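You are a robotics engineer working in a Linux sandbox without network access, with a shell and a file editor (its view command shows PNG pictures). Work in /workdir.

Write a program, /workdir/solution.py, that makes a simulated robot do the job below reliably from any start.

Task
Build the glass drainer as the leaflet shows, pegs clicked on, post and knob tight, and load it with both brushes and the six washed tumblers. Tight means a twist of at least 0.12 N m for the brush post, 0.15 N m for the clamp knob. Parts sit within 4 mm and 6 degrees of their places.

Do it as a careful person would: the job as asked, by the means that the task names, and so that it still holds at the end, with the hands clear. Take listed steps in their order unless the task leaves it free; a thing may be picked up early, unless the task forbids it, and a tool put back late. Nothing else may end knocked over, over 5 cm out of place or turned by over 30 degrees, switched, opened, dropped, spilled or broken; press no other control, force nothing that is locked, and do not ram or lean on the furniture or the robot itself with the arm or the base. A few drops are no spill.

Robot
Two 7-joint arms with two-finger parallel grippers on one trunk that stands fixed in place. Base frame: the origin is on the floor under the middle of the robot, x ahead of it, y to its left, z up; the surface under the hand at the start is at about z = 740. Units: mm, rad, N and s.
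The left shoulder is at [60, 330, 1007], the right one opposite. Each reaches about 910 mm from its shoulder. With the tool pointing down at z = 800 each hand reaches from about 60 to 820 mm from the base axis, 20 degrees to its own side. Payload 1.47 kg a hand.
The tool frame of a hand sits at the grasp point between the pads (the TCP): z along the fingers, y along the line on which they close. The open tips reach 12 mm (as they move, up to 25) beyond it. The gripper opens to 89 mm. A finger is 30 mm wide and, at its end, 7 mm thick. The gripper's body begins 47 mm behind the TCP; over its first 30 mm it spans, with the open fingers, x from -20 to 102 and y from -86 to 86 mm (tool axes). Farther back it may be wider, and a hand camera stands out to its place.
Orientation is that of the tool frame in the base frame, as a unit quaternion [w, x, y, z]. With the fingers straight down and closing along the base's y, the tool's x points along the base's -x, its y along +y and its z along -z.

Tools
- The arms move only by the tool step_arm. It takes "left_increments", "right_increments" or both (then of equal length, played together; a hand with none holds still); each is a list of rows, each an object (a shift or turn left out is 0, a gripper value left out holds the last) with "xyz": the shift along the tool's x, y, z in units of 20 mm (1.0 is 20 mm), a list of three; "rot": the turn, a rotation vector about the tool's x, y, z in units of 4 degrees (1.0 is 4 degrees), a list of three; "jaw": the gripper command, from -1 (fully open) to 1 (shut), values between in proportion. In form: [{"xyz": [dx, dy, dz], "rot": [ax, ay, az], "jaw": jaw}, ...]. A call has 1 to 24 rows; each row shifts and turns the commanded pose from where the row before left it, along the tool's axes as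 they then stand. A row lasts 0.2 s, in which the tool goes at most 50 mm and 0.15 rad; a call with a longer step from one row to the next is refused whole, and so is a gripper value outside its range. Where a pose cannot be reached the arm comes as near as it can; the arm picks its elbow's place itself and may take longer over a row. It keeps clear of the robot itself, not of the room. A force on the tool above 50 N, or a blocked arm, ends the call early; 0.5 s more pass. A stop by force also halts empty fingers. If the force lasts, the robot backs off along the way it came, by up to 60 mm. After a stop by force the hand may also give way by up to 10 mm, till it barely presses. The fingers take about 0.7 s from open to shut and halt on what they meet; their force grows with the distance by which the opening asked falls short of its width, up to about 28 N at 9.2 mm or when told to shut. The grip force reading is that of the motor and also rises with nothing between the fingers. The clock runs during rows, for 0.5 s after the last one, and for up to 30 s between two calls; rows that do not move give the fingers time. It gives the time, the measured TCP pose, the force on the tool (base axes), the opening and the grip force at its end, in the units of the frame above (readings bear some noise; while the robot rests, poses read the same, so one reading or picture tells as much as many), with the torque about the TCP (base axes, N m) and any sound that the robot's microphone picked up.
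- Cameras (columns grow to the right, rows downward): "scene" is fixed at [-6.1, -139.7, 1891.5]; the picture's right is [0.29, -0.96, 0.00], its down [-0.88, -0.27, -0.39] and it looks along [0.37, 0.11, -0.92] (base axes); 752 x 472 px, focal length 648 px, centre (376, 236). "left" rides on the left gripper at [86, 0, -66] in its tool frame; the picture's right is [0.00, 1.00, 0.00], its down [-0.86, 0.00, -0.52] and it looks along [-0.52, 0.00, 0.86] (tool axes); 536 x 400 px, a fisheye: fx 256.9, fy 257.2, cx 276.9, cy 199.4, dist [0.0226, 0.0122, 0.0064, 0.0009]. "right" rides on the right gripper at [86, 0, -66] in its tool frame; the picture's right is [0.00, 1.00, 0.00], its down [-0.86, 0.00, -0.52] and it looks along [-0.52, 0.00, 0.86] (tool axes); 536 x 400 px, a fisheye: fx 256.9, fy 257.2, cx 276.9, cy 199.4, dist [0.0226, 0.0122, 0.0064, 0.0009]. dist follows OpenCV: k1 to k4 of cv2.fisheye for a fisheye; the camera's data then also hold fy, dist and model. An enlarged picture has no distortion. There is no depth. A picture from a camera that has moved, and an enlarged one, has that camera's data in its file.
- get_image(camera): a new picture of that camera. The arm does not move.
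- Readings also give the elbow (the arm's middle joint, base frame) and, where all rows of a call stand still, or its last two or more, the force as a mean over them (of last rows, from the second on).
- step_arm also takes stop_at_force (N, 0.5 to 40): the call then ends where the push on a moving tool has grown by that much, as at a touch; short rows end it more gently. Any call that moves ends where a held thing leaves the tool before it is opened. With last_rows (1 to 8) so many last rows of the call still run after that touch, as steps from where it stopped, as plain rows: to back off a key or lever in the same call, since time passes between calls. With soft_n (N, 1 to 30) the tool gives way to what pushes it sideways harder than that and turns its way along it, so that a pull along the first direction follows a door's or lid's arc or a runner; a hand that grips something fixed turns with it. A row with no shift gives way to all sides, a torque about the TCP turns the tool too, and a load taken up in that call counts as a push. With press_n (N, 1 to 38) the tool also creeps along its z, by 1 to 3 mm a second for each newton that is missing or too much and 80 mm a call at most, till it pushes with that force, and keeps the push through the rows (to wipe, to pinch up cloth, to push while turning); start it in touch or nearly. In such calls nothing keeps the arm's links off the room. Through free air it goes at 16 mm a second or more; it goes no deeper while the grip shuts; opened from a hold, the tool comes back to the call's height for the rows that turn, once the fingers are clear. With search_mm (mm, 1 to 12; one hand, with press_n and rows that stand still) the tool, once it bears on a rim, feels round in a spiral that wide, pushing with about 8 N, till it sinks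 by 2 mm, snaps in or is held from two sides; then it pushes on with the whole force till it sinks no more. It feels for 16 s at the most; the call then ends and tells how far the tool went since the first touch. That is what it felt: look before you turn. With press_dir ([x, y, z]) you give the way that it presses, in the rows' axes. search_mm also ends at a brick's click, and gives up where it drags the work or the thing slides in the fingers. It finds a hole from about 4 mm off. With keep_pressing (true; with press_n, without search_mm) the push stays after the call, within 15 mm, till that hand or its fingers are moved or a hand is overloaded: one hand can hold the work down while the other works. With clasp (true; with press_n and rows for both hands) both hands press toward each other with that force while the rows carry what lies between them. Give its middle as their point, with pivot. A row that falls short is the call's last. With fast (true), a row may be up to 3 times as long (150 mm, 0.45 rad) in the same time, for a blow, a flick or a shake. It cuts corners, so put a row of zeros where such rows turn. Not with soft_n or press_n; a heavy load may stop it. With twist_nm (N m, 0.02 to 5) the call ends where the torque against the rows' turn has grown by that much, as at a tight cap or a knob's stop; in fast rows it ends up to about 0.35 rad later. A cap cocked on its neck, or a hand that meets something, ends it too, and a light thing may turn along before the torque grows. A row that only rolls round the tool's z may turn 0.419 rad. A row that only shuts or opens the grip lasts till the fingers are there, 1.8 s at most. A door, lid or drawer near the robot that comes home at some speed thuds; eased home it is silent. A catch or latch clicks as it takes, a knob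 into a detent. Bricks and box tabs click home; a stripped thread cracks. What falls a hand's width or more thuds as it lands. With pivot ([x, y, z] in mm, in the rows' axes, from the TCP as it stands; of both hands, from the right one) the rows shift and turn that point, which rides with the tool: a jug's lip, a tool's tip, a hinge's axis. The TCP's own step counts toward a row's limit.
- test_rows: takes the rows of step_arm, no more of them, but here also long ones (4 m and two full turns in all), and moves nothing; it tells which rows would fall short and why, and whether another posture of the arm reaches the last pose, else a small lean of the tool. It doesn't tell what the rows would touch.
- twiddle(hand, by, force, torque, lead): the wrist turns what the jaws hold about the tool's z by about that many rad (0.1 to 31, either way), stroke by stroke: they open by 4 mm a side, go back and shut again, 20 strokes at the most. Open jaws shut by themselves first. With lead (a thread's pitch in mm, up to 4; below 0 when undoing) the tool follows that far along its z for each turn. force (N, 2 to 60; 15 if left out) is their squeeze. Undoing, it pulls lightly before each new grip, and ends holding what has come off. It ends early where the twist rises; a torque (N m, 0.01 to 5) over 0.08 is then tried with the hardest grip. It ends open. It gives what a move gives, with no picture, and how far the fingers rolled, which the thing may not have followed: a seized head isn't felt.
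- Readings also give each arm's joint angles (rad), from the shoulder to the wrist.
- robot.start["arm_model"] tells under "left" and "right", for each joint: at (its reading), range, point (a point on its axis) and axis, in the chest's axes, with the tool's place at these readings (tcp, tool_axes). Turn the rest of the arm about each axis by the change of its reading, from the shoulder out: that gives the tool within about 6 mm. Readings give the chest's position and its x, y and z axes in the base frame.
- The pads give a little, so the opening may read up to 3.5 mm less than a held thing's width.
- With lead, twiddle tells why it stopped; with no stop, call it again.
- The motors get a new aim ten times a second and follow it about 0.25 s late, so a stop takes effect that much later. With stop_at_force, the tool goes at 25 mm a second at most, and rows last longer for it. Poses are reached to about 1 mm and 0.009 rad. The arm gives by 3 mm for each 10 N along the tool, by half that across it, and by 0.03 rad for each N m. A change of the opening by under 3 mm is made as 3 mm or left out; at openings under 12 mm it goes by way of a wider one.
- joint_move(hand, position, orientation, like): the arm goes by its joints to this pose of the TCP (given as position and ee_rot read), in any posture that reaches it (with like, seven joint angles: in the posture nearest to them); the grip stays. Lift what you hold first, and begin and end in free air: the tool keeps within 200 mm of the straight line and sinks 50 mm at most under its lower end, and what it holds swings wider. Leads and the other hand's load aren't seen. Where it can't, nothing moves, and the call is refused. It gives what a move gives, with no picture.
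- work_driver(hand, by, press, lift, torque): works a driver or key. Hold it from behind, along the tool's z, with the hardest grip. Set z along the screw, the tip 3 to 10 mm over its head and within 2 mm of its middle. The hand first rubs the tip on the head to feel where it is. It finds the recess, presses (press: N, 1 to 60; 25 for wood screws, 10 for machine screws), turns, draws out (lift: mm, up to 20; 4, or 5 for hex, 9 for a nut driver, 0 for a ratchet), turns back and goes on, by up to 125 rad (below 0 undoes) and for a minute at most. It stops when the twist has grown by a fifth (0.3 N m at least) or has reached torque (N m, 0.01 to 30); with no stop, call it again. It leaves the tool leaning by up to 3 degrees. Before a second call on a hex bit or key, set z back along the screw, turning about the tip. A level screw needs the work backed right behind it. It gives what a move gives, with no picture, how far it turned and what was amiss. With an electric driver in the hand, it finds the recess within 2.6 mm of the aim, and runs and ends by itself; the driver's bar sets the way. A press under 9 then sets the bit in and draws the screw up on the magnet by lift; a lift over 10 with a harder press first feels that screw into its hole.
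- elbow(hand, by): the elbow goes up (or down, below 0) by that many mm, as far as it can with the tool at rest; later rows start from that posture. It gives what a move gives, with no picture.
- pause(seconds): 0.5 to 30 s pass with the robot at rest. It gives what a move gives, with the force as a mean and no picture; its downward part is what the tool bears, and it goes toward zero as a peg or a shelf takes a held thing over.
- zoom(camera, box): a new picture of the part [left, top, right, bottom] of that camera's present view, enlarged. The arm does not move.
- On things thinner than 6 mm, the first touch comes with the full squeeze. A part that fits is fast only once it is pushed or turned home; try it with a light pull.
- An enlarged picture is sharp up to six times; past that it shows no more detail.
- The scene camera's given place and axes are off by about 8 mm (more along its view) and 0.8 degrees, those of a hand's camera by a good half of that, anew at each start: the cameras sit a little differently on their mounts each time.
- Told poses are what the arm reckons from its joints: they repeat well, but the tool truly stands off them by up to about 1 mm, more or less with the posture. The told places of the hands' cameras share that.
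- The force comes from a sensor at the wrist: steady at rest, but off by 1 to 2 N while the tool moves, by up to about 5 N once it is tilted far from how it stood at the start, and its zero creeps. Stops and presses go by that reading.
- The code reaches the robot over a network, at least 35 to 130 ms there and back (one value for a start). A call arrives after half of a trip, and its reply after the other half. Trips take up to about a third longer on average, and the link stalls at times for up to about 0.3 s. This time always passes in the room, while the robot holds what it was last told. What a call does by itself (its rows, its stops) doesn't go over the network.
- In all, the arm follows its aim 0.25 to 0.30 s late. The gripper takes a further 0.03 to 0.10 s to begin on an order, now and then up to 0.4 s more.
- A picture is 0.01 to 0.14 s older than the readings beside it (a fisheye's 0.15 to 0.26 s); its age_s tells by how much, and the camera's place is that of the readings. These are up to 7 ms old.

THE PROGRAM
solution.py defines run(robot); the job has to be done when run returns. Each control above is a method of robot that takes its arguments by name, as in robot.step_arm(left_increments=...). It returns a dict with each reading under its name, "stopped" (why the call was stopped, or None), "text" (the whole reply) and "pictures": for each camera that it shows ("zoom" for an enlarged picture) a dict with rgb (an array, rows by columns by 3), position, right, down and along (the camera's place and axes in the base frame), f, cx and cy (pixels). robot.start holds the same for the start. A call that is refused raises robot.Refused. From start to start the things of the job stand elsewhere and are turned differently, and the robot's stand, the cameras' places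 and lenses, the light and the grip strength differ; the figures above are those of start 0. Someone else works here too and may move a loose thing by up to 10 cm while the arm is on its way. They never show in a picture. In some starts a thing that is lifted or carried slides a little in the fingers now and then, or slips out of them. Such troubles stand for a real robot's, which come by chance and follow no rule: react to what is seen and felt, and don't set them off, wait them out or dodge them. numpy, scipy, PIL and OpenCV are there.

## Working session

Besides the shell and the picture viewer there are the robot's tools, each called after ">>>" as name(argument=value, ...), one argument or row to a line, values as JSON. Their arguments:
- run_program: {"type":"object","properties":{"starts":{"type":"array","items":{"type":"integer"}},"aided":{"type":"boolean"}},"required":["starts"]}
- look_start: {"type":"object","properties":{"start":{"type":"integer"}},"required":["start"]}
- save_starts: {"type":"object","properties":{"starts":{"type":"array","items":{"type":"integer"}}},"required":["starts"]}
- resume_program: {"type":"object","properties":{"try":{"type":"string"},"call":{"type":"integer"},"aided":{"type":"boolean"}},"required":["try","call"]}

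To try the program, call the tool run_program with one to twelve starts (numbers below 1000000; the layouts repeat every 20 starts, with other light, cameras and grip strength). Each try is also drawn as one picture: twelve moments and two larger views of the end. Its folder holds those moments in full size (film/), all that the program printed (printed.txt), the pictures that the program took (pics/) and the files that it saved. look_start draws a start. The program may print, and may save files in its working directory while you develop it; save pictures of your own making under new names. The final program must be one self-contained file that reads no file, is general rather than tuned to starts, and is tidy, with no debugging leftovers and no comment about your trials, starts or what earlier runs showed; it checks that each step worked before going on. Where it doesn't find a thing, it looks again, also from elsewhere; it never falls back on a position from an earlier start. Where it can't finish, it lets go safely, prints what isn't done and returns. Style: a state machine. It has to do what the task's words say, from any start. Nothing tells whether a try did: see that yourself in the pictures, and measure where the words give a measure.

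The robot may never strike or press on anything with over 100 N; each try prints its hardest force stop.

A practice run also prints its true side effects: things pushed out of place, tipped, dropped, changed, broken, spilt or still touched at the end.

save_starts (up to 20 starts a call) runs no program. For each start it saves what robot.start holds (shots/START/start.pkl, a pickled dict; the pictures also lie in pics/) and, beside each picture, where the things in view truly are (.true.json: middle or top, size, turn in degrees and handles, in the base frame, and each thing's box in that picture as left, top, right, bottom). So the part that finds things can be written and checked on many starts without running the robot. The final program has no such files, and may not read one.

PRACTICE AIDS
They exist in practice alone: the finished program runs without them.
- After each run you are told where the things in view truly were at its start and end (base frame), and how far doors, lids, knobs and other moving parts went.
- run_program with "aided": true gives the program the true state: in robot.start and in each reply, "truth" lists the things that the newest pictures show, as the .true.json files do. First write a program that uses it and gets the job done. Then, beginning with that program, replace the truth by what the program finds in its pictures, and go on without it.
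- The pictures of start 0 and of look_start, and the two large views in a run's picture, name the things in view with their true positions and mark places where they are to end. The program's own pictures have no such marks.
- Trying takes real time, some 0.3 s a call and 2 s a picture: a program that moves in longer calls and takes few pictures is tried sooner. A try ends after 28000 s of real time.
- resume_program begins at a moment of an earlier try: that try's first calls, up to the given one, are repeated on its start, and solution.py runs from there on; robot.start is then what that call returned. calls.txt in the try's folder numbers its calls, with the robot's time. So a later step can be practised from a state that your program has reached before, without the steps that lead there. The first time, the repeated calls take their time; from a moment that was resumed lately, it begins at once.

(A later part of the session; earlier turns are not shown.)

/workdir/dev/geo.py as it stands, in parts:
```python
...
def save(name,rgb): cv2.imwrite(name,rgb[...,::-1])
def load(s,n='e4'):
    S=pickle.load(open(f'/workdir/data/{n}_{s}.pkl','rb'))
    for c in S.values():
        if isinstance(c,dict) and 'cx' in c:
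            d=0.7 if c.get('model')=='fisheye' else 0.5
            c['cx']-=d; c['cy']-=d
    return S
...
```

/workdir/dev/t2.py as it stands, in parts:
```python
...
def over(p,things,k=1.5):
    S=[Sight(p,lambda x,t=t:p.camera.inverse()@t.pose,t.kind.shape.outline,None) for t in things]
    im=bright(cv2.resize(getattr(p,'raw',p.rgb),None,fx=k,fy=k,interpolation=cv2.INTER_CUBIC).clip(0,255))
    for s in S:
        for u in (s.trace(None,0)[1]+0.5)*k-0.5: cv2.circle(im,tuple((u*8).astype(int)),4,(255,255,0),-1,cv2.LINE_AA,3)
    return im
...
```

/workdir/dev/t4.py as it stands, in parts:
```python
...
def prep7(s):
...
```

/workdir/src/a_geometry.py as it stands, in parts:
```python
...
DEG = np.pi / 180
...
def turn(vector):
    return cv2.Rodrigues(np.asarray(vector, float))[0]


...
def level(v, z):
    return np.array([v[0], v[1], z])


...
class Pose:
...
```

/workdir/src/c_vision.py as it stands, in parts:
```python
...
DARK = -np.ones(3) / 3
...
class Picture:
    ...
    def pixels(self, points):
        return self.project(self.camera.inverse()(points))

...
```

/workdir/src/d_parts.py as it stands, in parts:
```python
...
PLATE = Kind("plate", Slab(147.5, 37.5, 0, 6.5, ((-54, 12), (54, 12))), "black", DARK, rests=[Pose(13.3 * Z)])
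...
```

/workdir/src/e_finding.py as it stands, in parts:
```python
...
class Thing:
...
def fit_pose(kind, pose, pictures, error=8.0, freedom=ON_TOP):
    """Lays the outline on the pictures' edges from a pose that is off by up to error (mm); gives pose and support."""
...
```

```bash
cd /workdir && for f in dev/lib.py dev/mk.sh dev/rec.py dev/xh.py dev/e7.py dev/t4.py dev/t2.py dev/x1.py dev/x2.py dev/x3.py dev/x4.py dev/v.py dev/all20.sh; do echo "#### $f"; cat $f; done
```

```text
#### dev/lib.py
import glob,pickle,sys,os
for f in sorted(glob.glob('/workdir/src/*.py')): exec(compile(open(f).read(),f,'exec'))
np.set_printoptions(precision=2, suppress=True, linewidth=170)
class FakeRobot:
    class Refused(Exception): pass
    def __init__(s,n): s.start=pickle.load(open(f'/workdir/shots/{n%20}/start.pkl','rb'))
from geo import tile,save,bright
def pics(s,n='e4'):
    S=pickle.load(open(f'/workdir/data/{n}_{s}.pkl','rb')); link=Link(FakeRobot(s)); out={}
    eyes={h:Eye(link.robot.start['pictures'][h],Arm(link,h).pose) for h in('left','right')}
    for k,c in S.items():
        if isinstance(c,dict) and 'hand' in c:
            h=c['hand']; out[k]=Picture(c,eyes[h],c['read'][h+'_position'],c['read'][h+'_width']); out[k].raw=c['rgb']; out[k].hand=h; out[k].read=c['read']
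    for h in eyes: eyes[h].learn_table(next(p for p in out.values() if p.hand==h))
    return out,eyes
def show(sights,x,k=1,g=0.7,im=None):
    if not isinstance(sights,list): sights=[sights]
    p=sights[0].picture
    if im is None: im=bright(cv2.resize(getattr(p,'raw',p.rgb),None,fx=k,fy=k,interpolation=cv2.INTER_CUBIC).clip(0,255),g)
    for s in sights:
        _,px,n=s.trace(x,0)
        for u,v in zip((px+0.5)*k-0.5,n):
            cv2.line(im,tuple((u*8).astype(int)),tuple(((u+v*3)*8).astype(int)),(255,255,0),1,cv2.LINE_AA,3)
    return im
def cpics(s,n='e4'):
    P,E=pics(s,n); r=pickle.load(open('/workdir/dev/cal4.pkl','rb'))
    for h in E: E[h].mount=Pose(*r[s,h][2:])
    return P,E,Pose(*r[s,'left'][:2])
def tri(obs):
    A=np.zeros((3,3)); b=np.zeros(3); L=[]
    for p,uv in obs:
        d=p.rays(np.array(uv,float)); M=np.eye(3)-np.outer(d,d); A+=M; b+=M@p.camera.p; L.append((M,p.camera.p))
    x=np.linalg.solve(A,b); return x,[round(norm(M@(x-c)),1) for M,c in L]
#### dev/mk.sh
#!/bin/bash
cd /workdir; cat src/*.py dev/rec.py dev/xh.py dev/$1.py > solution.py; python -c "import ast;ast.parse(open('/workdir/solution.py').read())"
#### dev/rec.py

import pickle, time, os, sys
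np.set_printoptions(precision=2, suppress=True, linewidth=170)
CAMR=np.array([[0,1,0],[-0.8554,0,-0.518],[-0.518,0,0.8554]]).T
CAMP=np.array([86.,0,-66])
def fish(q):
    k=[0.0226,0.0122,0.0064,0.0009]
    r=np.hypot(q[0],q[1]); t=np.arctan2(r,q[2]); td=t*(1+k[0]*t**2+k[1]*t**4+k[2]*t**6+k[3]*t**8)
    return np.array([276.9+256.9*q[0]/max(r,1e-9)*td,199.4+257.2*q[1]/max(r,1e-9)*td])
SHOTS={}
def extra(r): return [l for l in r['text'].split('\n') if not l.startswith(('time','left_','right_','chest')) and 'joints allow' not in l]
def shot(name,arm,target=None,rad=50,box=None):
    link=arm.link; link.settle(); h=arm.name
    if target is None and box is None: c=link.call('get_image',camera=h)['pictures'][h]
    else:
        if box is None:
            q=CAMR.T@(arm.pose.inverse()(target)-CAMP); u=fish(q); w=rad/np.linalg.norm(q)*257
            box=[max(0,u[0]-w),max(0,u[1]-w),min(536,u[0]+w),min(400,u[1]+w)]
        c=link.call('zoom',camera=h,box=[int(b) for b in box])['pictures']['zoom']
    c=dict(c); c['read']={a:b for a,b in link.readings.items() if a not in('pictures','arm_model')}; c['hand']=h
    SHOTS[name]=c; return c
def viewpose(target,dist,side,pitch=0,up=8):
    R=downward(side*DEG,pitch*DEG); d=R@CAMR@np.array([0,-np.sin(up*DEG),np.cos(up*DEG)])
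    return Pose(np.array(target)-d*dist-R@CAMP,R)
def rep(arm,r,tag=''):
    print(tag,arm.name,arm.pose.p,'err',arm.pose.p-arm.aim.p,'q',arm.joints,'w',arm.opening,'F',arm.reading('ft_force'),'t',r['time'],r['stopped'],extra(r))
def run(robot):
    try: main(robot)
    finally: pickle.dump(SHOTS,open('shots.pkl','wb'))
#### dev/xh.py
def rep(arm,r,tag=''):
    print(tag,arm.name[0],arm.pose.p,'yaw',round(bearing(arm.pose.R[:,0])/DEG,1),'w',arm.opening,'g',arm.reading('gripper_force'),'F',arm.reading('ft_force'),'M',arm.reading('moment'),'t',r['time'],extra(r))
TR=Pose([488,-17.5,740],turn(Z*-93.2*DEG))
def back(p,d): return p.shifted(-d*p.axis)
def begin(robot):
    fresh=robot.start['time']<0.1
    if 'arm_model' not in robot.start: robot.start['arm_model']=pickle.load(open('/workdir/shots/0/start.pkl','rb'))['arm_model']; print('model loaded')
    link=Link(robot); L=Arm(link,'left'); R=Arm(link,'right'); A=(L,R)
    if fresh:
        r=play_together(link,{a:line(a.aim,Pose([400,300*a.side,1080],a.aim.R)) for a in A})
        for a in A: a.unwind(Pose([330,430*a.side,1050],downward(0)))
    return link,L,R
HB=[170,160,390,380]
CAL20={'left': [-1.885, -0.335, 6.027, 0.02, 0.42, -0.084], 'right': [-1.272, 0.606, -1.542, 0.173, 0.142, 0.013]}
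def eyes20():
    st=pickle.load(open('/workdir/shots/0/start.pkl','rb')); out={}
    u,_,v=np.linalg.svd(CAMR@turn(X*0.06*DEG))
    for h in CAL20:
        e=Eye(st['pictures'][h],Pose()); e.told=Pose([86.,0,-66],u@v); e.mount=e.corrected(np.array(CAL20[h])); out[h]=e
    return out
def pic(name,arm,E,**k):
    c=shot(name,arm,**k); return Picture(c,E[arm.name],arm.pose.p,arm.opening)
#### dev/e7.py
def main(robot):
    link=Link(robot); L=Arm(link,'left'); R=Arm(link,'right'); A=(L,R)
    r=play_together(link,{a:line(a.aim,Pose([400,300*a.side,1080],a.aim.R)) for a in A})
    V=[(350,290,1080,0,3),(480,220,1080,0,35),(700,380,1070,20,32),(430,500,1060,80,20)]
    for i,(x,y,z,side,pitch) in enumerate(V):
        G={a:Pose([x,y*a.side,z],downward(side*a.side*DEG,pitch*DEG)) for a in A}
        if i==0:
            for a in A: a.unwind(G[a])
        else: r=play_together(link,{a:line(a.aim,G[a]) for a in A})
        if r['stopped'] or extra(r): print(extra(r))
        for a in A: shot(f's{i}_'+a.name,a)
    eyes={a.name:Eye(robot.start['pictures'][a.name],Arm(Link(robot),a.name).pose) for a in A}
    P=[Picture(c,eyes[c['hand']],c['read'][c['hand']+'_position'],89) for c in SHOTS.values()]
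    eyes['left'].learn_table(P[2]); eyes['right'].learn_table(P[3])
    T=Chart(P,740,(200,-400),(900,400),8).candidates(TRAY,Pose(),1)[0]; print(T.pose.p,T.score)
    for a in A:
        for i,(side,pitch) in enumerate([(80,0),(-80,10)]):
            r=a.move(viewpose(T.pose.p,400,side*a.side,pitch))
            if r['stopped'] or extra(r): print(extra(r))
            shot(f'z{i}_'+a.name,a,box=[120,20,434,334])
        r=a.move(Pose([330,500*a.side,1060],downward(30*DEG*a.side)))
        print(a.joints)
#### dev/t4.py
from t2 import *
def prep7(s):
    f=f'/workdir/data/c7_{s}.pkl'; P,E=pics(s,'e7')
    for h in E: E[h].learn_table(P['s1_'+h])
    if not os.path.exists(f):
        T=Chart([p for k,p in P.items() if k[0]=='s'],740,(200,-400),(900,400),8).candidates(TRAY,Pose(),1)[0]; o={}
        P,E2=pics(s,'e7')
        for h in E:
            t,sup=calibrate([P['z0_'+h],P['z1_'+h]],T.pose); o[h]=(t.p,t.R,E2[h].mount.p,E2[h].mount.R); print(s,h,t.p,round(sup,2))
        pickle.dump(o,open(f,'wb')); return prep7(s)
    o=pickle.load(open(f,'rb'))
    for h in E: E[h].mount=Pose(*o[h][2:])
    return P,E,Pose((o['left'][0]+o['right'][0])/2,o['left'][1])
def stock(s,verbose=True):
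    P,E,T=prep7(s); V=list(P.values()); t=time.time(); Zs=[p for p in V if p.bend is None]
    a,b=ring_support(T,Zs),ring_support(half_turned(T),Zs)
    if b>a: T=half_turned(T)
    tray=Thing(TRAY,T); z=T.p[2]
    C=Chart(V,z,TABLE_LOW,TABLE_HIGH,8); top=C.table_top()
    C.allowed=(tray.distance(C.cells)>10)&top&(C.votes('table',0)<0.1); c=C.candidates(LEAFLET,Pose(),3)
    for th in c:
        if th.pose.R[:,1]@th.pose.p<0: th.pose=half_turned(th.pose)
        th.pose,th.support=fit_pose(LEAFLET,th.pose,V,20)
    leaf=max(c,key=lambda t:t.support)
    for p in V: p.hide(leaf.pose(LEAFLET.shape.skin))
    C=Chart(V,z,TABLE_LOW,TABLE_HIGH,4); top=cv2.resize(top.astype(np.uint8),C.cells.shape[1::-1],interpolation=0)>0
    C.allowed=top&(leaf.distance(C.cells)>0)
    F=sift(C,{k:k.count for k in (BLOCK,)+PARTS},[])
    blk=[t for t in F if t.kind is BLOCK][0]
    ends=[fit_pose(POST,blk.pose@Pose([x,0,5.6]),V,3) for x in (-60,60)]
    po=max(ends,key=lambda e:e[1]); post=Thing(POST,po[0]); post.support=po[1]; F.append(post)
    print(s,f't{time.time()-t:.0f} ring {a:.1f}/{b:.1f} leaf',' '.join(f'{t.score:.2f}/{t.support:.2f}' for t in c),'post',' '.join(f'{e[1]:.2f}' for e in ends),'|',' '.join(f'{k.name[:5]}{sum(t.kind is k for t in F)}:{min([t.score for t in F if t.kind is k],default=0):.2f}/{min([t.support for t in F if t.kind is k],default=0):.2f}' for k in (BLOCK,)+PARTS),flush=True)
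    pickle.dump([(t.kind.name,t.pose.p,t.pose.R) for t in [tray,leaf]+F],open(f'/workdir/data/f7_{s}.pkl','wb'))
    return P,[tray,leaf]+F
if __name__=='__main__':
    for s in map(int,sys.argv[1:]):
        P,F=stock(s)
        save(f'../tmp/s{s}.png',tile([over(P[k],F) for k in ('s2_left','s2_right','s0_left','s0_right')],2))
#### dev/t2.py
from lib import *
import time
def ortho(P,z=750,s=1.6,lo=(130,-700),hi=(980,700)):
    C=Chart(P,740,lo,hi,s); v=C.view(z-740)
    im=sum(w[...,None]**2*sample(p.rgb,px) for p,px,w in v)/(sum(w**2 for _,_,w in v)[...,None]+1e-4)
    im=bright(im[::-1,::-1].clip(0,255)).copy()
    return im,lambda p:(int((C.cells[-1,-1,1]-p[1])/s),int((C.cells[-1,-1,0]-p[0])/s))
def over(p,things,k=1.5):
    S=[Sight(p,lambda x,t=t:p.camera.inverse()@t.pose,t.kind.shape.outline,None) for t in things]
    im=bright(cv2.resize(getattr(p,'raw',p.rgb),None,fx=k,fy=k,interpolation=cv2.INTER_CUBIC).clip(0,255))
    for s in S:
        for u in (s.trace(None,0)[1]+0.5)*k-0.5: cv2.circle(im,tuple((u*8).astype(int)),4,(255,255,0),-1,cv2.LINE_AA,3)
    return im
if __name__=='__main__':
  for s in map(int,sys.argv[1:]):
    P,E,T=cpics(s); V=[P[k+h] for k in('sA_','sB_') for h in('left','right')]+[P[f'tz{i}_'+h] for i in (1,2) for h in('left','right')]
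    t=time.time(); C=Chart(V,740,(130,-700),(980,700),4); top=C.table_top(); A=[]; print(T.p)
    for kind,rests in ((TRAY,[Pose()]),(BLOCK,[Pose()]),(PLATE,[Pose(13.5*Z)]),(PEG,PEG.rests[1:]),(KNOB,0),(CUP,0),(BRUSH,0),(GREEN,0),(CLEAR,0)):
        for rest in rests or kind.rests:
            c=C.candidates(kind,rest,kind.count+2,top); o=[]
            for th in c:
                pose,sup=fit_pose(kind,th.pose,V); o.append(f'({pose.p[0]:.0f},{pose.p[1]:.0f}) {th.score:.2f}/{sup:.2f}'); th.pose=pose
            A+=c[:kind.count]
            print(kind.name,round(time.time()-t,1),' '.join(o))
    save('../tmp/a.png',tile([over(p,A) for p in V[:4]],2))
#### dev/x1.py
def rep(arm,r,tag=''):
    print(tag,arm.name[0],arm.pose.p,'w',arm.opening,'g',arm.reading('gripper_force'),'F',arm.reading('ft_force'),'M',arm.reading('moment'),'t',r['time'],r['stopped'],extra(r))
TR=Pose([488,-17.5,740],turn(Z*-93.2*DEG))
def back(p,d): return p.shifted(-d*p.axis)
def main(robot):
    link=Link(robot); L=Arm(link,'left'); R=Arm(link,'right'); A=(L,R)
    r=play_together(link,{a:line(a.aim,Pose([400,300*a.side,1080],a.aim.R)) for a in A})
    for a in A: a.unwind(Pose([330,430*a.side,1050],downward(0)))
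    b=21.9*DEG; ax=np.cos(15*DEG)*heading(b)-Z*np.sin(15*DEG); foot=np.array([525.6,-252,760.5])
    Rt=downward(b,-20*DEG); c=foot+35*ax
    G=Pose(c-Rt[:,2]*19.5,Rt)
    print('low corner',(G(np.array([[15,0,25],[-15,0,25]])))[:,2])
    R.move(G.at_height(950),opening=40); R.move(back(G,60)); shot('pre',R,c,60)
    r=R.move(G,step=20); rep(R,r,'down'); R.grip(0); rep(R,link.readings,'grip')
    r=R.move(G.shifted(80*Z)); rep(R,r,'lift'); shot('held',R,box=[170,160,390,380])
    axt=G.R.T@ax; ft=G.inverse()(foot)
    R2=downward(0,62*DEG); ax2=R2@axt; tau=np.arccos(ax2[2]); print('tau',tau/DEG)
    foot2=np.array([530,-240,740+20.9*np.sin(tau)+1]); G2=Pose(foot2-R2@ft,R2)
    r=R.move(G2.shifted(120*Z)); rep(R,r,'turned')
    L.move(viewpose(foot2+20*Z,330,-90,25)); 
    r=R.move(G2,step=20); rep(R,r,'set'); shot('set',L,foot2+20*Z,70)
    R.grip(45); shot('rel',L,foot2+20*Z,70)
    r=R.move(back(G2,60).shifted(40*Z)); L.move(Pose([330,430,1050],downward(0)))
    st=level(foot2,740)-heading(0)*20.9*(1-np.cos(tau))*np.sign(ax2[0])
    G3=Pose(st+43*Z,downward(-90*DEG))
    R.move(G3.shifted(120*Z)); shot('stand',R,st+20*Z,50)
    r=R.move(G3,step=25); R.grip(0); rep(R,link.readings,'grip2')
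    R.move(G3.shifted(70*Z)); shot('held2',R,box=[170,160,390,380])
    s=TR([39,-43,0]); G4=Pose(s+(43+26)*Z,downward(-90*DEG))
    R.move(G4.shifted(40*Z)); shot('over',R,box=[170,160,390,380]); L.move(viewpose(s+20*Z,300,-90,30))
    r=R.move(G4); rep(R,r,'above'); shot('above',L,s+20*Z,50)
    r=R.move(G4.shifted(-25*Z),stop_at_force=4); rep(R,r,'touch'); shot('touch',L,s+20*Z,50)
    r=R.play([],still=10,press_n=30,search_mm=4); rep(R,r,'press'); shot('press',L,s+20*Z,50)
    r=link.call('pause',seconds=0.5); rep(R,r,'pause')
    r=R.move(R.pose.shifted(8*Z),stop_at_force=4); rep(R,r,'pull')
    R.grip(45); R.move(R.pose.shifted(90*Z)); shot('end',L,s+20*Z,50)
#### dev/x2.py
def main(robot):
    link,L,R=begin(robot)
    ps=TR([124.6,0,0])
    L.move(viewpose(ps+40*Z,480,-90,82,up=10)); rep(L,link.readings,'watch')
    D=downward(0); c=np.array([311,-101.7,740]); G=Pose(c+(8+tip_reach(42))*Z,D)
    R.move(G.at_height(900),opening=62); r=R.move(G,step=25); R.grip(0); rep(R,link.readings,'cup')
    R.move(G.shifted(60*Z)); shot('cup',R,box=HB)
    G2=Pose(TR([124.6,-54.3,8+tip_reach(42)+11]),D)
    R.move(G2.shifted(40*Z)); R.move(G2.shifted(7*Z)); r=R.move(G2.shifted(-8*Z),stop_at_force=3); rep(R,r,'cup down'); shot('cup2',L,ps+30*Z,90)
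    R.grip(55); R.move(G2.at_height(950))
    p=np.array([331.7,-368.8,740]); G=Pose(p+(110.7-30+tip_reach(20))*Z,downward(-10*DEG))
    R.move(G.at_height(950),opening=45); r=R.move(G,step=25); R.grip(0); rep(R,link.readings,'post')
    r=R.move(G.shifted(70*Z),step=15); rep(R,r,'up'); shot('post',R,box=HB)
    G2=Pose(level(ps,G.p[2]+28),D)
    R.move(G2.shifted(40*Z)); r=R.move(G2); rep(R,r,'above'); shot('post1',L,ps+50*Z,90); shot('post1z',L,ps+25*Z,35)
    r=R.move(G2.shifted(-25*Z),stop_at_force=3); rep(R,r,'touch'); shot('post2z',L,ps+25*Z,35)
    r=R.play([],still=5,press_n=8,search_mm=4); rep(R,r,'search'); shot('post3z',L,ps+25*Z,35)
    for i in range(3):
        r=link.call('twiddle',hand='right',by=12,torque=0.2,lead=1.5,force=20); R.aim=R.pose; rep(R,r,'tw'); shot(f'tw{i}',L,ps+25*Z,35)
    shot('end',L,ps+30*Z,120)
#### dev/x3.py
def main(robot):
    link,L,R=begin(robot); E=eyes20()
    R.move(R.pose.at_height(1000),opening=89); R.move(viewpose(TR.p,380,0,15)); p=pic('tray',R,E,box=[120,20,434,334])
    T,sup=fit_pose(TRAY,TR,[p],25); T,sup=fit_pose(TRAY,T,[p],5); print('tray',T.p,bearing(T.R[:,0])/DEG,sup,T(THREAD))
    R.move(Pose([330,-500,1060],downward(-30*DEG))); L.move(Pose([330,400,1000],downward(0)))
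    P0=Pose([258.4,303,753.3],turn(Z*76.5*DEG)); g=Pose([0,0,-4+tip_reach(37.5)],downward(0))
    G=P0@g; L.move(G.at_height(900),opening=58); L.move(G,step=25); L.grip(0); rep(L,link.readings,'plate')
    L.move(G.at_height(960)); top=T(THREAD)+104.7*Z
    P1=Pose(top,T.R@turn(Z*np.pi/2)); G1=P1@g
    L.move(G1.shifted(50*Z)); p=pic('hover',L,E)
    q,sup=fit_pose(PLATE,L.pose@g.inverse(),[p],3,(3,3,3,2,2,2)); print('inhand',(L.pose.inverse()@q).p,g.inverse().p,sup)
    R.move(viewpose(top,430,90,70,up=10))
    L.move(G1.shifted(23*Z)); shot('p0',R,top,90); r=L.move(G1.shifted(-5*Z),stop_at_force=3); rep(L,r,'touch'); print(G1.p); shot('p1',R,top,90)
    L.grip(52); L.move(G1.shifted(90*Z)); shot('p2',R,top,90)
    k=np.array([338.7,15.8,740]); G=Pose(k+(6+tip_reach(31))*Z,downward(0))
    L.move(G.at_height(960)); L.move(G.shifted(50*Z)); L.move(G,step=25); L.grip(0); rep(L,link.readings,'knob'); L.move(G.at_height(960))
    G2=Pose(top+(19.1+6+tip_reach(31))*Z,downward(-30*DEG)); L.move(G2.shifted(30*Z)); shot('kh',L); L.move(G2.shifted(3*Z)); shot('k0',R,top+10*Z,40)
    r=L.move(G2.shifted(-15*Z),stop_at_force=3); rep(L,r,'touch'); print(G2.p); shot('k1',R,top+10*Z,40)
    for i in range(3):
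        r=link.call('twiddle',hand='left',by=15,torque=0.22,lead=1.25,force=20); L.aim=L.pose; rep(L,r,'tw'); shot(f'tw{i}',R,top,90)
        if 'rose' in r['text']: break
    L.move(L.pose.shifted(90*Z),opening=89); L.move(viewpose(top,260,0,25)); p=pic('end',L,E,box=[120,20,434,334])
    q,sup=fit_pose(PLATE,P1,[p],8); print('plate',q.p,bearing(q.R[:,0])/DEG,sup,'was',bearing(P1.R[:,0])/DEG)
    T,sup=fit_pose(TRAY,T,[p],10); print('tray',T.p,bearing(T.R[:,0])/DEG,sup)
#### dev/x4.py
def look(a,E,kind,p0,name):
    p=pic(name,a,E); E[a.name].learn_table(p) if E[a.name].table is None else 0
    C=Chart([p],740,p0[:2]-150,p0[:2]+150,3); F=sift(C,{kind:1},[]); print(name,[(t.pose.p,t.score,t.support) for t in F]); return F[0].pose
def main(robot):
    link,L,R=begin(robot); E=eyes20(); T=Pose([480.64,-26.65,740],turn(Z*-95.137*DEG)); top=T(THREAD)+105.9*Z
    k=np.array([338.7,15.8,740]); G=Pose(k+(6+tip_reach(31))*Z,downward(0))
    for i in range(3):
        L.move(G.at_height(940),opening=89); k=look(L,E,KNOB,k,'a').p; G=Pose(k+(6+tip_reach(31))*Z,downward(0))
        L.move(G.at_height(880),opening=52); L.move(G,step=25); L.grip(0); rep(L,link.readings,'knob')
        if L.opening>20: break
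    L.move(G.at_height(960))
    G2=Pose(top+(19.1+6+tip_reach(31))*Z,downward(-30*DEG)); L.move(G2.shifted(30*Z)); shot('kh',L); L.move(G2.shifted(3*Z)); shot('k0',R,top+10*Z,40)
    r=L.move(G2.shifted(-15*Z),stop_at_force=3); rep(L,r,'touch'); print(G2.p); shot('k1',R,top+10*Z,40)
    for i in range(3):
        r=link.call('twiddle',hand='left',by=20,torque=0.22,lead=1.25,force=20); L.aim=L.pose; rep(L,r,'tw'); shot(f'tw{i}',R,top,90)
        if 'rose' in r['text']: break
    L.move(L.pose.shifted(90*Z),opening=89); L.move(viewpose(top,260,0,25)); p=pic('end',L,E,box=[120,20,434,334])
    P1=Pose(top,T.R@turn(Z*np.pi/2))
    q,sup=fit_pose(PLATE,P1,[p],8); print('plate',q.p,bearing(q.R[:,0])/DEG,sup,'was',bearing(P1.R[:,0])/DEG)
    T,sup=fit_pose(TRAY,T,[p],10); print('tray',T.p,bearing(T.R[:,0])/DEG,sup)
#### dev/v.py
import sys,pickle,glob
from geo import *
d=sorted(glob.glob('/workdir/runs/'+sys.argv[1]+'*'))[-1]
S=pickle.load(open(d+'/shots.pkl','rb')); ks=sys.argv[3:] or list(S); ims=[]
n=int(sys.argv[2])
for k in ks:
    im=bright(S[k]['rgb']).copy(); cv2.putText(im,k,(5,22),0,0.8,(255,255,0),2); ims.append(im)
save('/workdir/tmp/a.png',tile(ims,n,min(536,1600//n)))
#### dev/all20.sh
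export OMP_NUM_THREADS=1; cd /workdir/dev; (python $1 0 1 2 3 4 5 6 7 8 9 > ../tmp/o1.txt 2>&1 & python $1 10 11 12 13 14 15 16 17 18 19 > ../tmp/o2.txt 2>&1; wait); cat ../tmp/o[12].txt
```

View /workdir/start0/pics/000_scene.png

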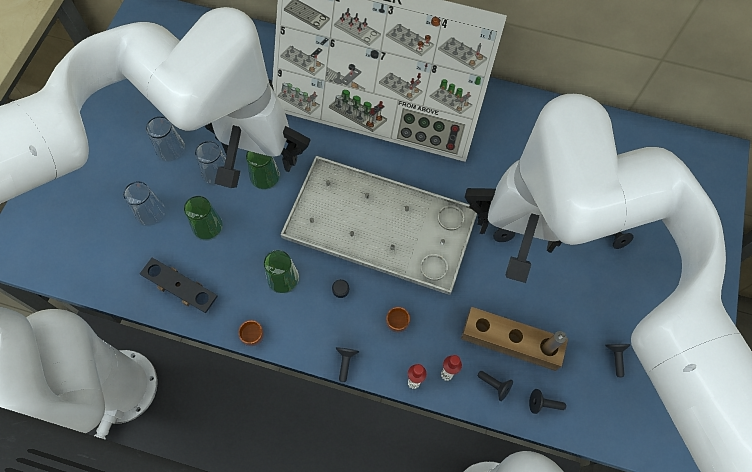

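```bash
cd /workdir/dev && rm -f ../tmp/*.png && cat > t6.py <<'E'
from t4 import *
for s in range(20):
    F=pickle.load(open(f'/workdir/data/f7_{s}.pkl','rb'))
    print(s,' '.join(f'{n[:5]}({p[0]:.0f},{p[1]:.0f},{p[2]:.0f})' for n,p,R in F if n in('tray','plate','knob','post','leaflet','block')))
E
python t6.py; OMP_NUM_THREADS=1 python t4.py 0 6
```

```text
0 tray(488,-17,740) leafl(771,64,740) knob(339,16,740) block(335,-308,740) plate(883,49,740) post(332,-369,746)
1 tray(510,-61,740) leafl(822,-139,740) knob(335,-210,740) block(407,-345,740) plate(299,274,753) post(408,-404,746)
2 tray(481,38,740) leafl(820,-7,740) knob(295,251,740) block(432,-275,740) plate(340,376,754) post(414,-333,746)
3 tray(600,-50,740) leafl(901,-54,740) knob(373,64,740) block(464,-383,740) plate(442,284,754) post(462,-443,746)
4 tray(496,-14,740) leafl(818,37,740) knob(287,201,740) block(421,-301,740) plate(314,319,754) post(421,-362,746)
5 tray(599,-64,740) leafl(912,-1,740) knob(423,66,740) block(499,-405,740) plate(401,269,753) post(505,-465,745)
6 tray(454,-57,740) leafl(729,-44,740) knob(615,215,740) block(342,-366,740) plate(278,277,753) post(336,-426,745)
7 tray(555,-3,740) leafl(878,61,740) knob(352,-87,740) block(439,-308,740) plate(399,257,753) post(437,-370,746)
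8 tray(600,50,740) leafl(915,62,740) knob(424,430,740) block(476,-242,740) plate(467,326,740) post(476,-303,746)
9 tray(536,45,740) leafl(856,63,740) block(431,-259,740) knob(304,48,740) plate(393,305,753) post(431,-319,746)
10 tray(560,28,740) leafl(928,76,740) knob(375,297,740) block(469,-253,740) plate(454,379,740) post(467,-313,746)
11 tray(524,108,740) leafl(857,214,740) knob(381,224,740) block(399,-248,740) plate(358,342,753) post(416,-305,745)
12 tray(448,-56,740) leafl(680,9,740) knob(312,-192,740) block(399,-359,740) plate(301,303,753) post(410,-418,745)
13 tray(571,-54,739) leafl(915,-98,739) knob(392,67,739) block(479,-356,739) plate(453,285,739) post(484,-416,745)
14 tray(413,52,740) leafl(746,140,740) knob(241,223,740) block(338,-300,740) plate(301,373,753) post(330,-359,745)
15 tray(647,12,740) leafl(934,100,740) knob(496,102,740) block(505,-314,740) plate(480,277,753) post(502,-373,746)
16 tray(500,-51,740) leafl(800,-14,740) knob(360,40,740) block(380,-360,740) plate(384,268,753) post(380,-420,745)
17 tray(452,-43,739) leafl(781,-74,739) knob(306,-152,739) block(359,-337,739) plate(252,241,739) post(345,-396,745)
18 tray(492,98,740) leafl(795,4,740) knob(283,469,740) block(381,-209,740) plate(374,458,740) post(381,-270,746)
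19 tray(600,100,740) leafl(914,233,740) knob(461,157,740) block(457,-227,740) plate(457,371,753) post(454,-288,746)
0 t22 ring 1.1/3.0 leaf 0.78/0.72 0.68/0.55 0.40/0.16 post 0.67 0.23 | block1:0.74/0.94 peg6:0.64/0.71 cup2:0.82/0.57 plate1:0.66/0.60 knob1:0.90/0.96 brush2:0.72/0.76 green3:0.66/0.80 clear3:0.53/0.48
6 t20 ring 2.8/1.3 leaf 0.83/0.80 0.55/0.27 0.40/0.18 post 0.61 0.22 | block1:0.78/0.95 peg6:0.67/0.85 cup2:0.84/0.63 plate1:0.75/0.57 knob1:0.89/1.00 brush2:0.73/0.85 green3:0.64/0.82 clear3:0.54/0.54
```

View /workdir/tmp/s0.png

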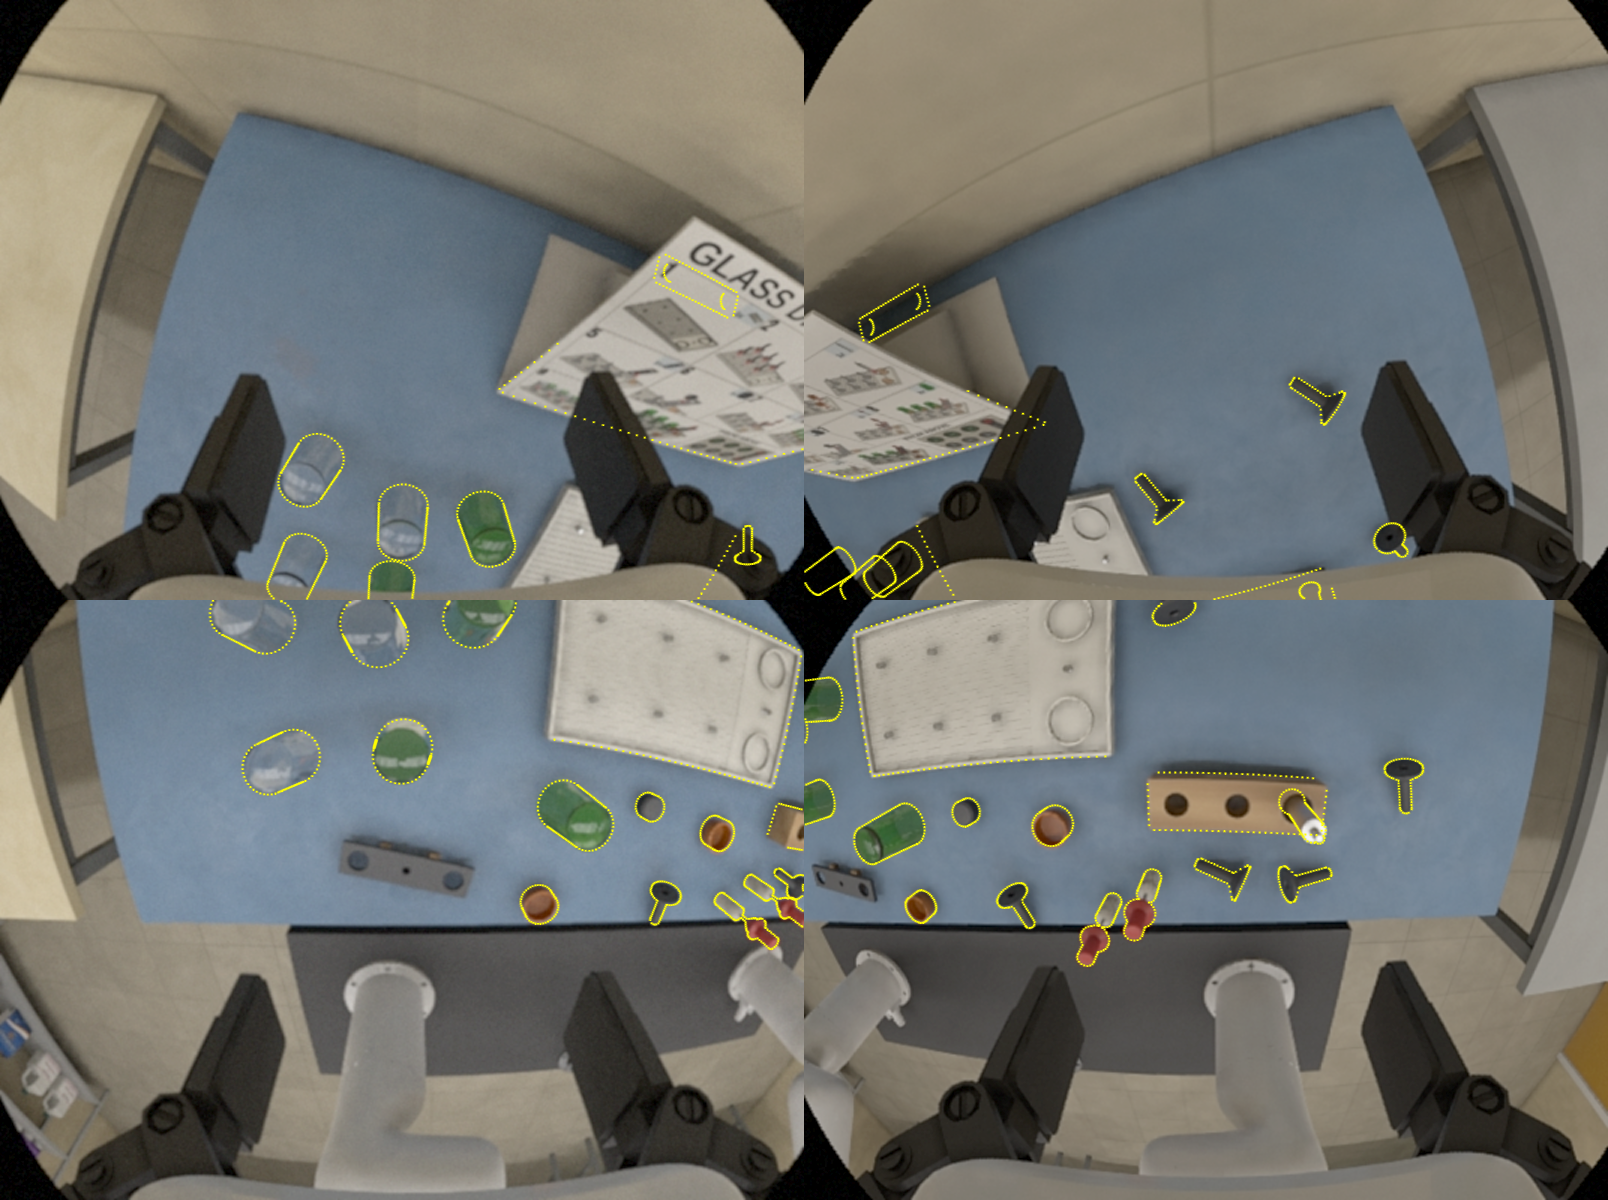

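View /workdir/tmp/s6.png

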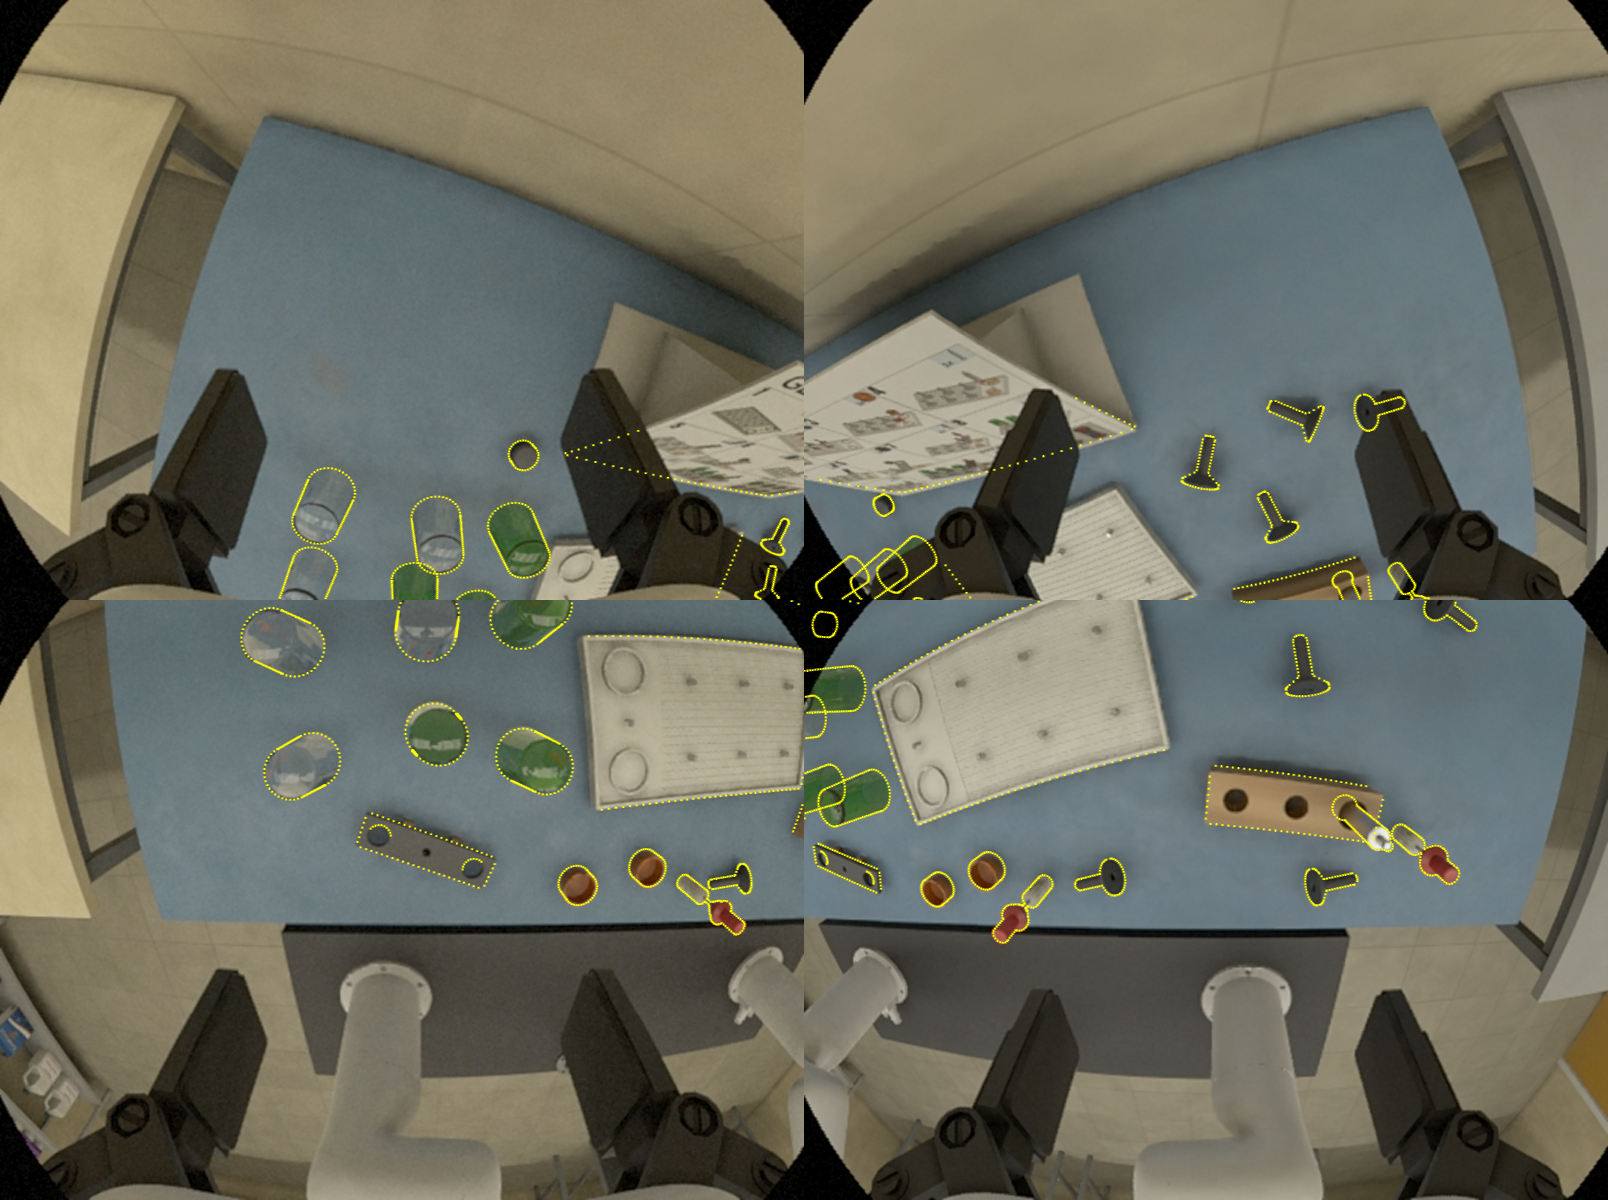

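```bash
cd /workdir/dev && rm -f ../tmp/*.png && cat > t7.py <<'E'
from t4 import *
ims=[]
for s in (0,8,13,17,1,5):
    P,E,T=prep7(s); V=list(P.values())
    F=pickle.load(open(f'/workdir/data/f7_{s}.pkl','rb'))
    n,p,R=[f for f in F if f[0]=='plate'][0]
    if s==0: p,R=np.array([258.4,303,753.3]),turn(Z*76.5*DEG)
    out=[]
    for tint in (DARK,np.array([1,0,-0.6]),np.array([0.5,0,-0.7])):
        PLATE.tint=tint
        for z in (0,13.3):
            q,sup=fit_pose(PLATE,Pose(level(p,T.p[2]+z),R),V); out.append(f'{sup:.2f}')
        q2,sup=fit_pose(PLATE,q,V,2,(5,5,8,.01,.01,5)); out.append(f'[{q2.p[2]-T.p[2]:.1f} {sup:.2f}]')
    print(s,out,np.exp(E['left'].table[0]))
    for k in ('s0_left','s3_left'):
        im=over(P[k],[Thing(PLATE,q)],4); u=(P[k].pixels(q.p)*4).astype(int); u=np.clip(u,[250,140],[536*4-250,1600-140])
        ims.append(im[u[1]-140:u[1]+140,u[0]-250:u[0]+250])
save('../tmp/a.png',np.vstack([np.hstack(ims[i:i+3]) for i in range(0,12,3)]))
E
python t7.py
```

```text
0 ['0.48', '0.40', '[9.5 0.46]', '0.31', '0.64', '[15.9 0.71]', '0.33', '0.54', '[11.4 0.54]'] 0.69443315
8 ['0.39', '0.36', '[9.3 0.33]', '0.33', '0.70', '[13.3 0.70]', '0.27', '0.50', '[13.0 0.50]'] 0.77651876
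13 ['0.37', '0.57', '[12.2 0.59]', '0.44', '0.60', '[13.1 0.68]', '0.31', '0.63', '[12.5 0.63]'] 0.7410413
17 ['0.39', '0.35', '[10.4 0.37]', '0.26', '0.50', '[16.2 0.61]', '0.29', '0.46', '[10.7 0.52]'] 0.6510434
1 ['0.39', '0.56', '[12.8 0.54]', '0.33', '0.60', '[15.3 0.59]', '0.34', '0.60', '[12.8 0.62]'] 0.82372034
5 ['0.44', '0.42', '[11.7 0.42]', '0.21', '0.56', '[16.1 0.62]', '0.16', '0.55', '[11.9 0.54]'] 0.7790808
```

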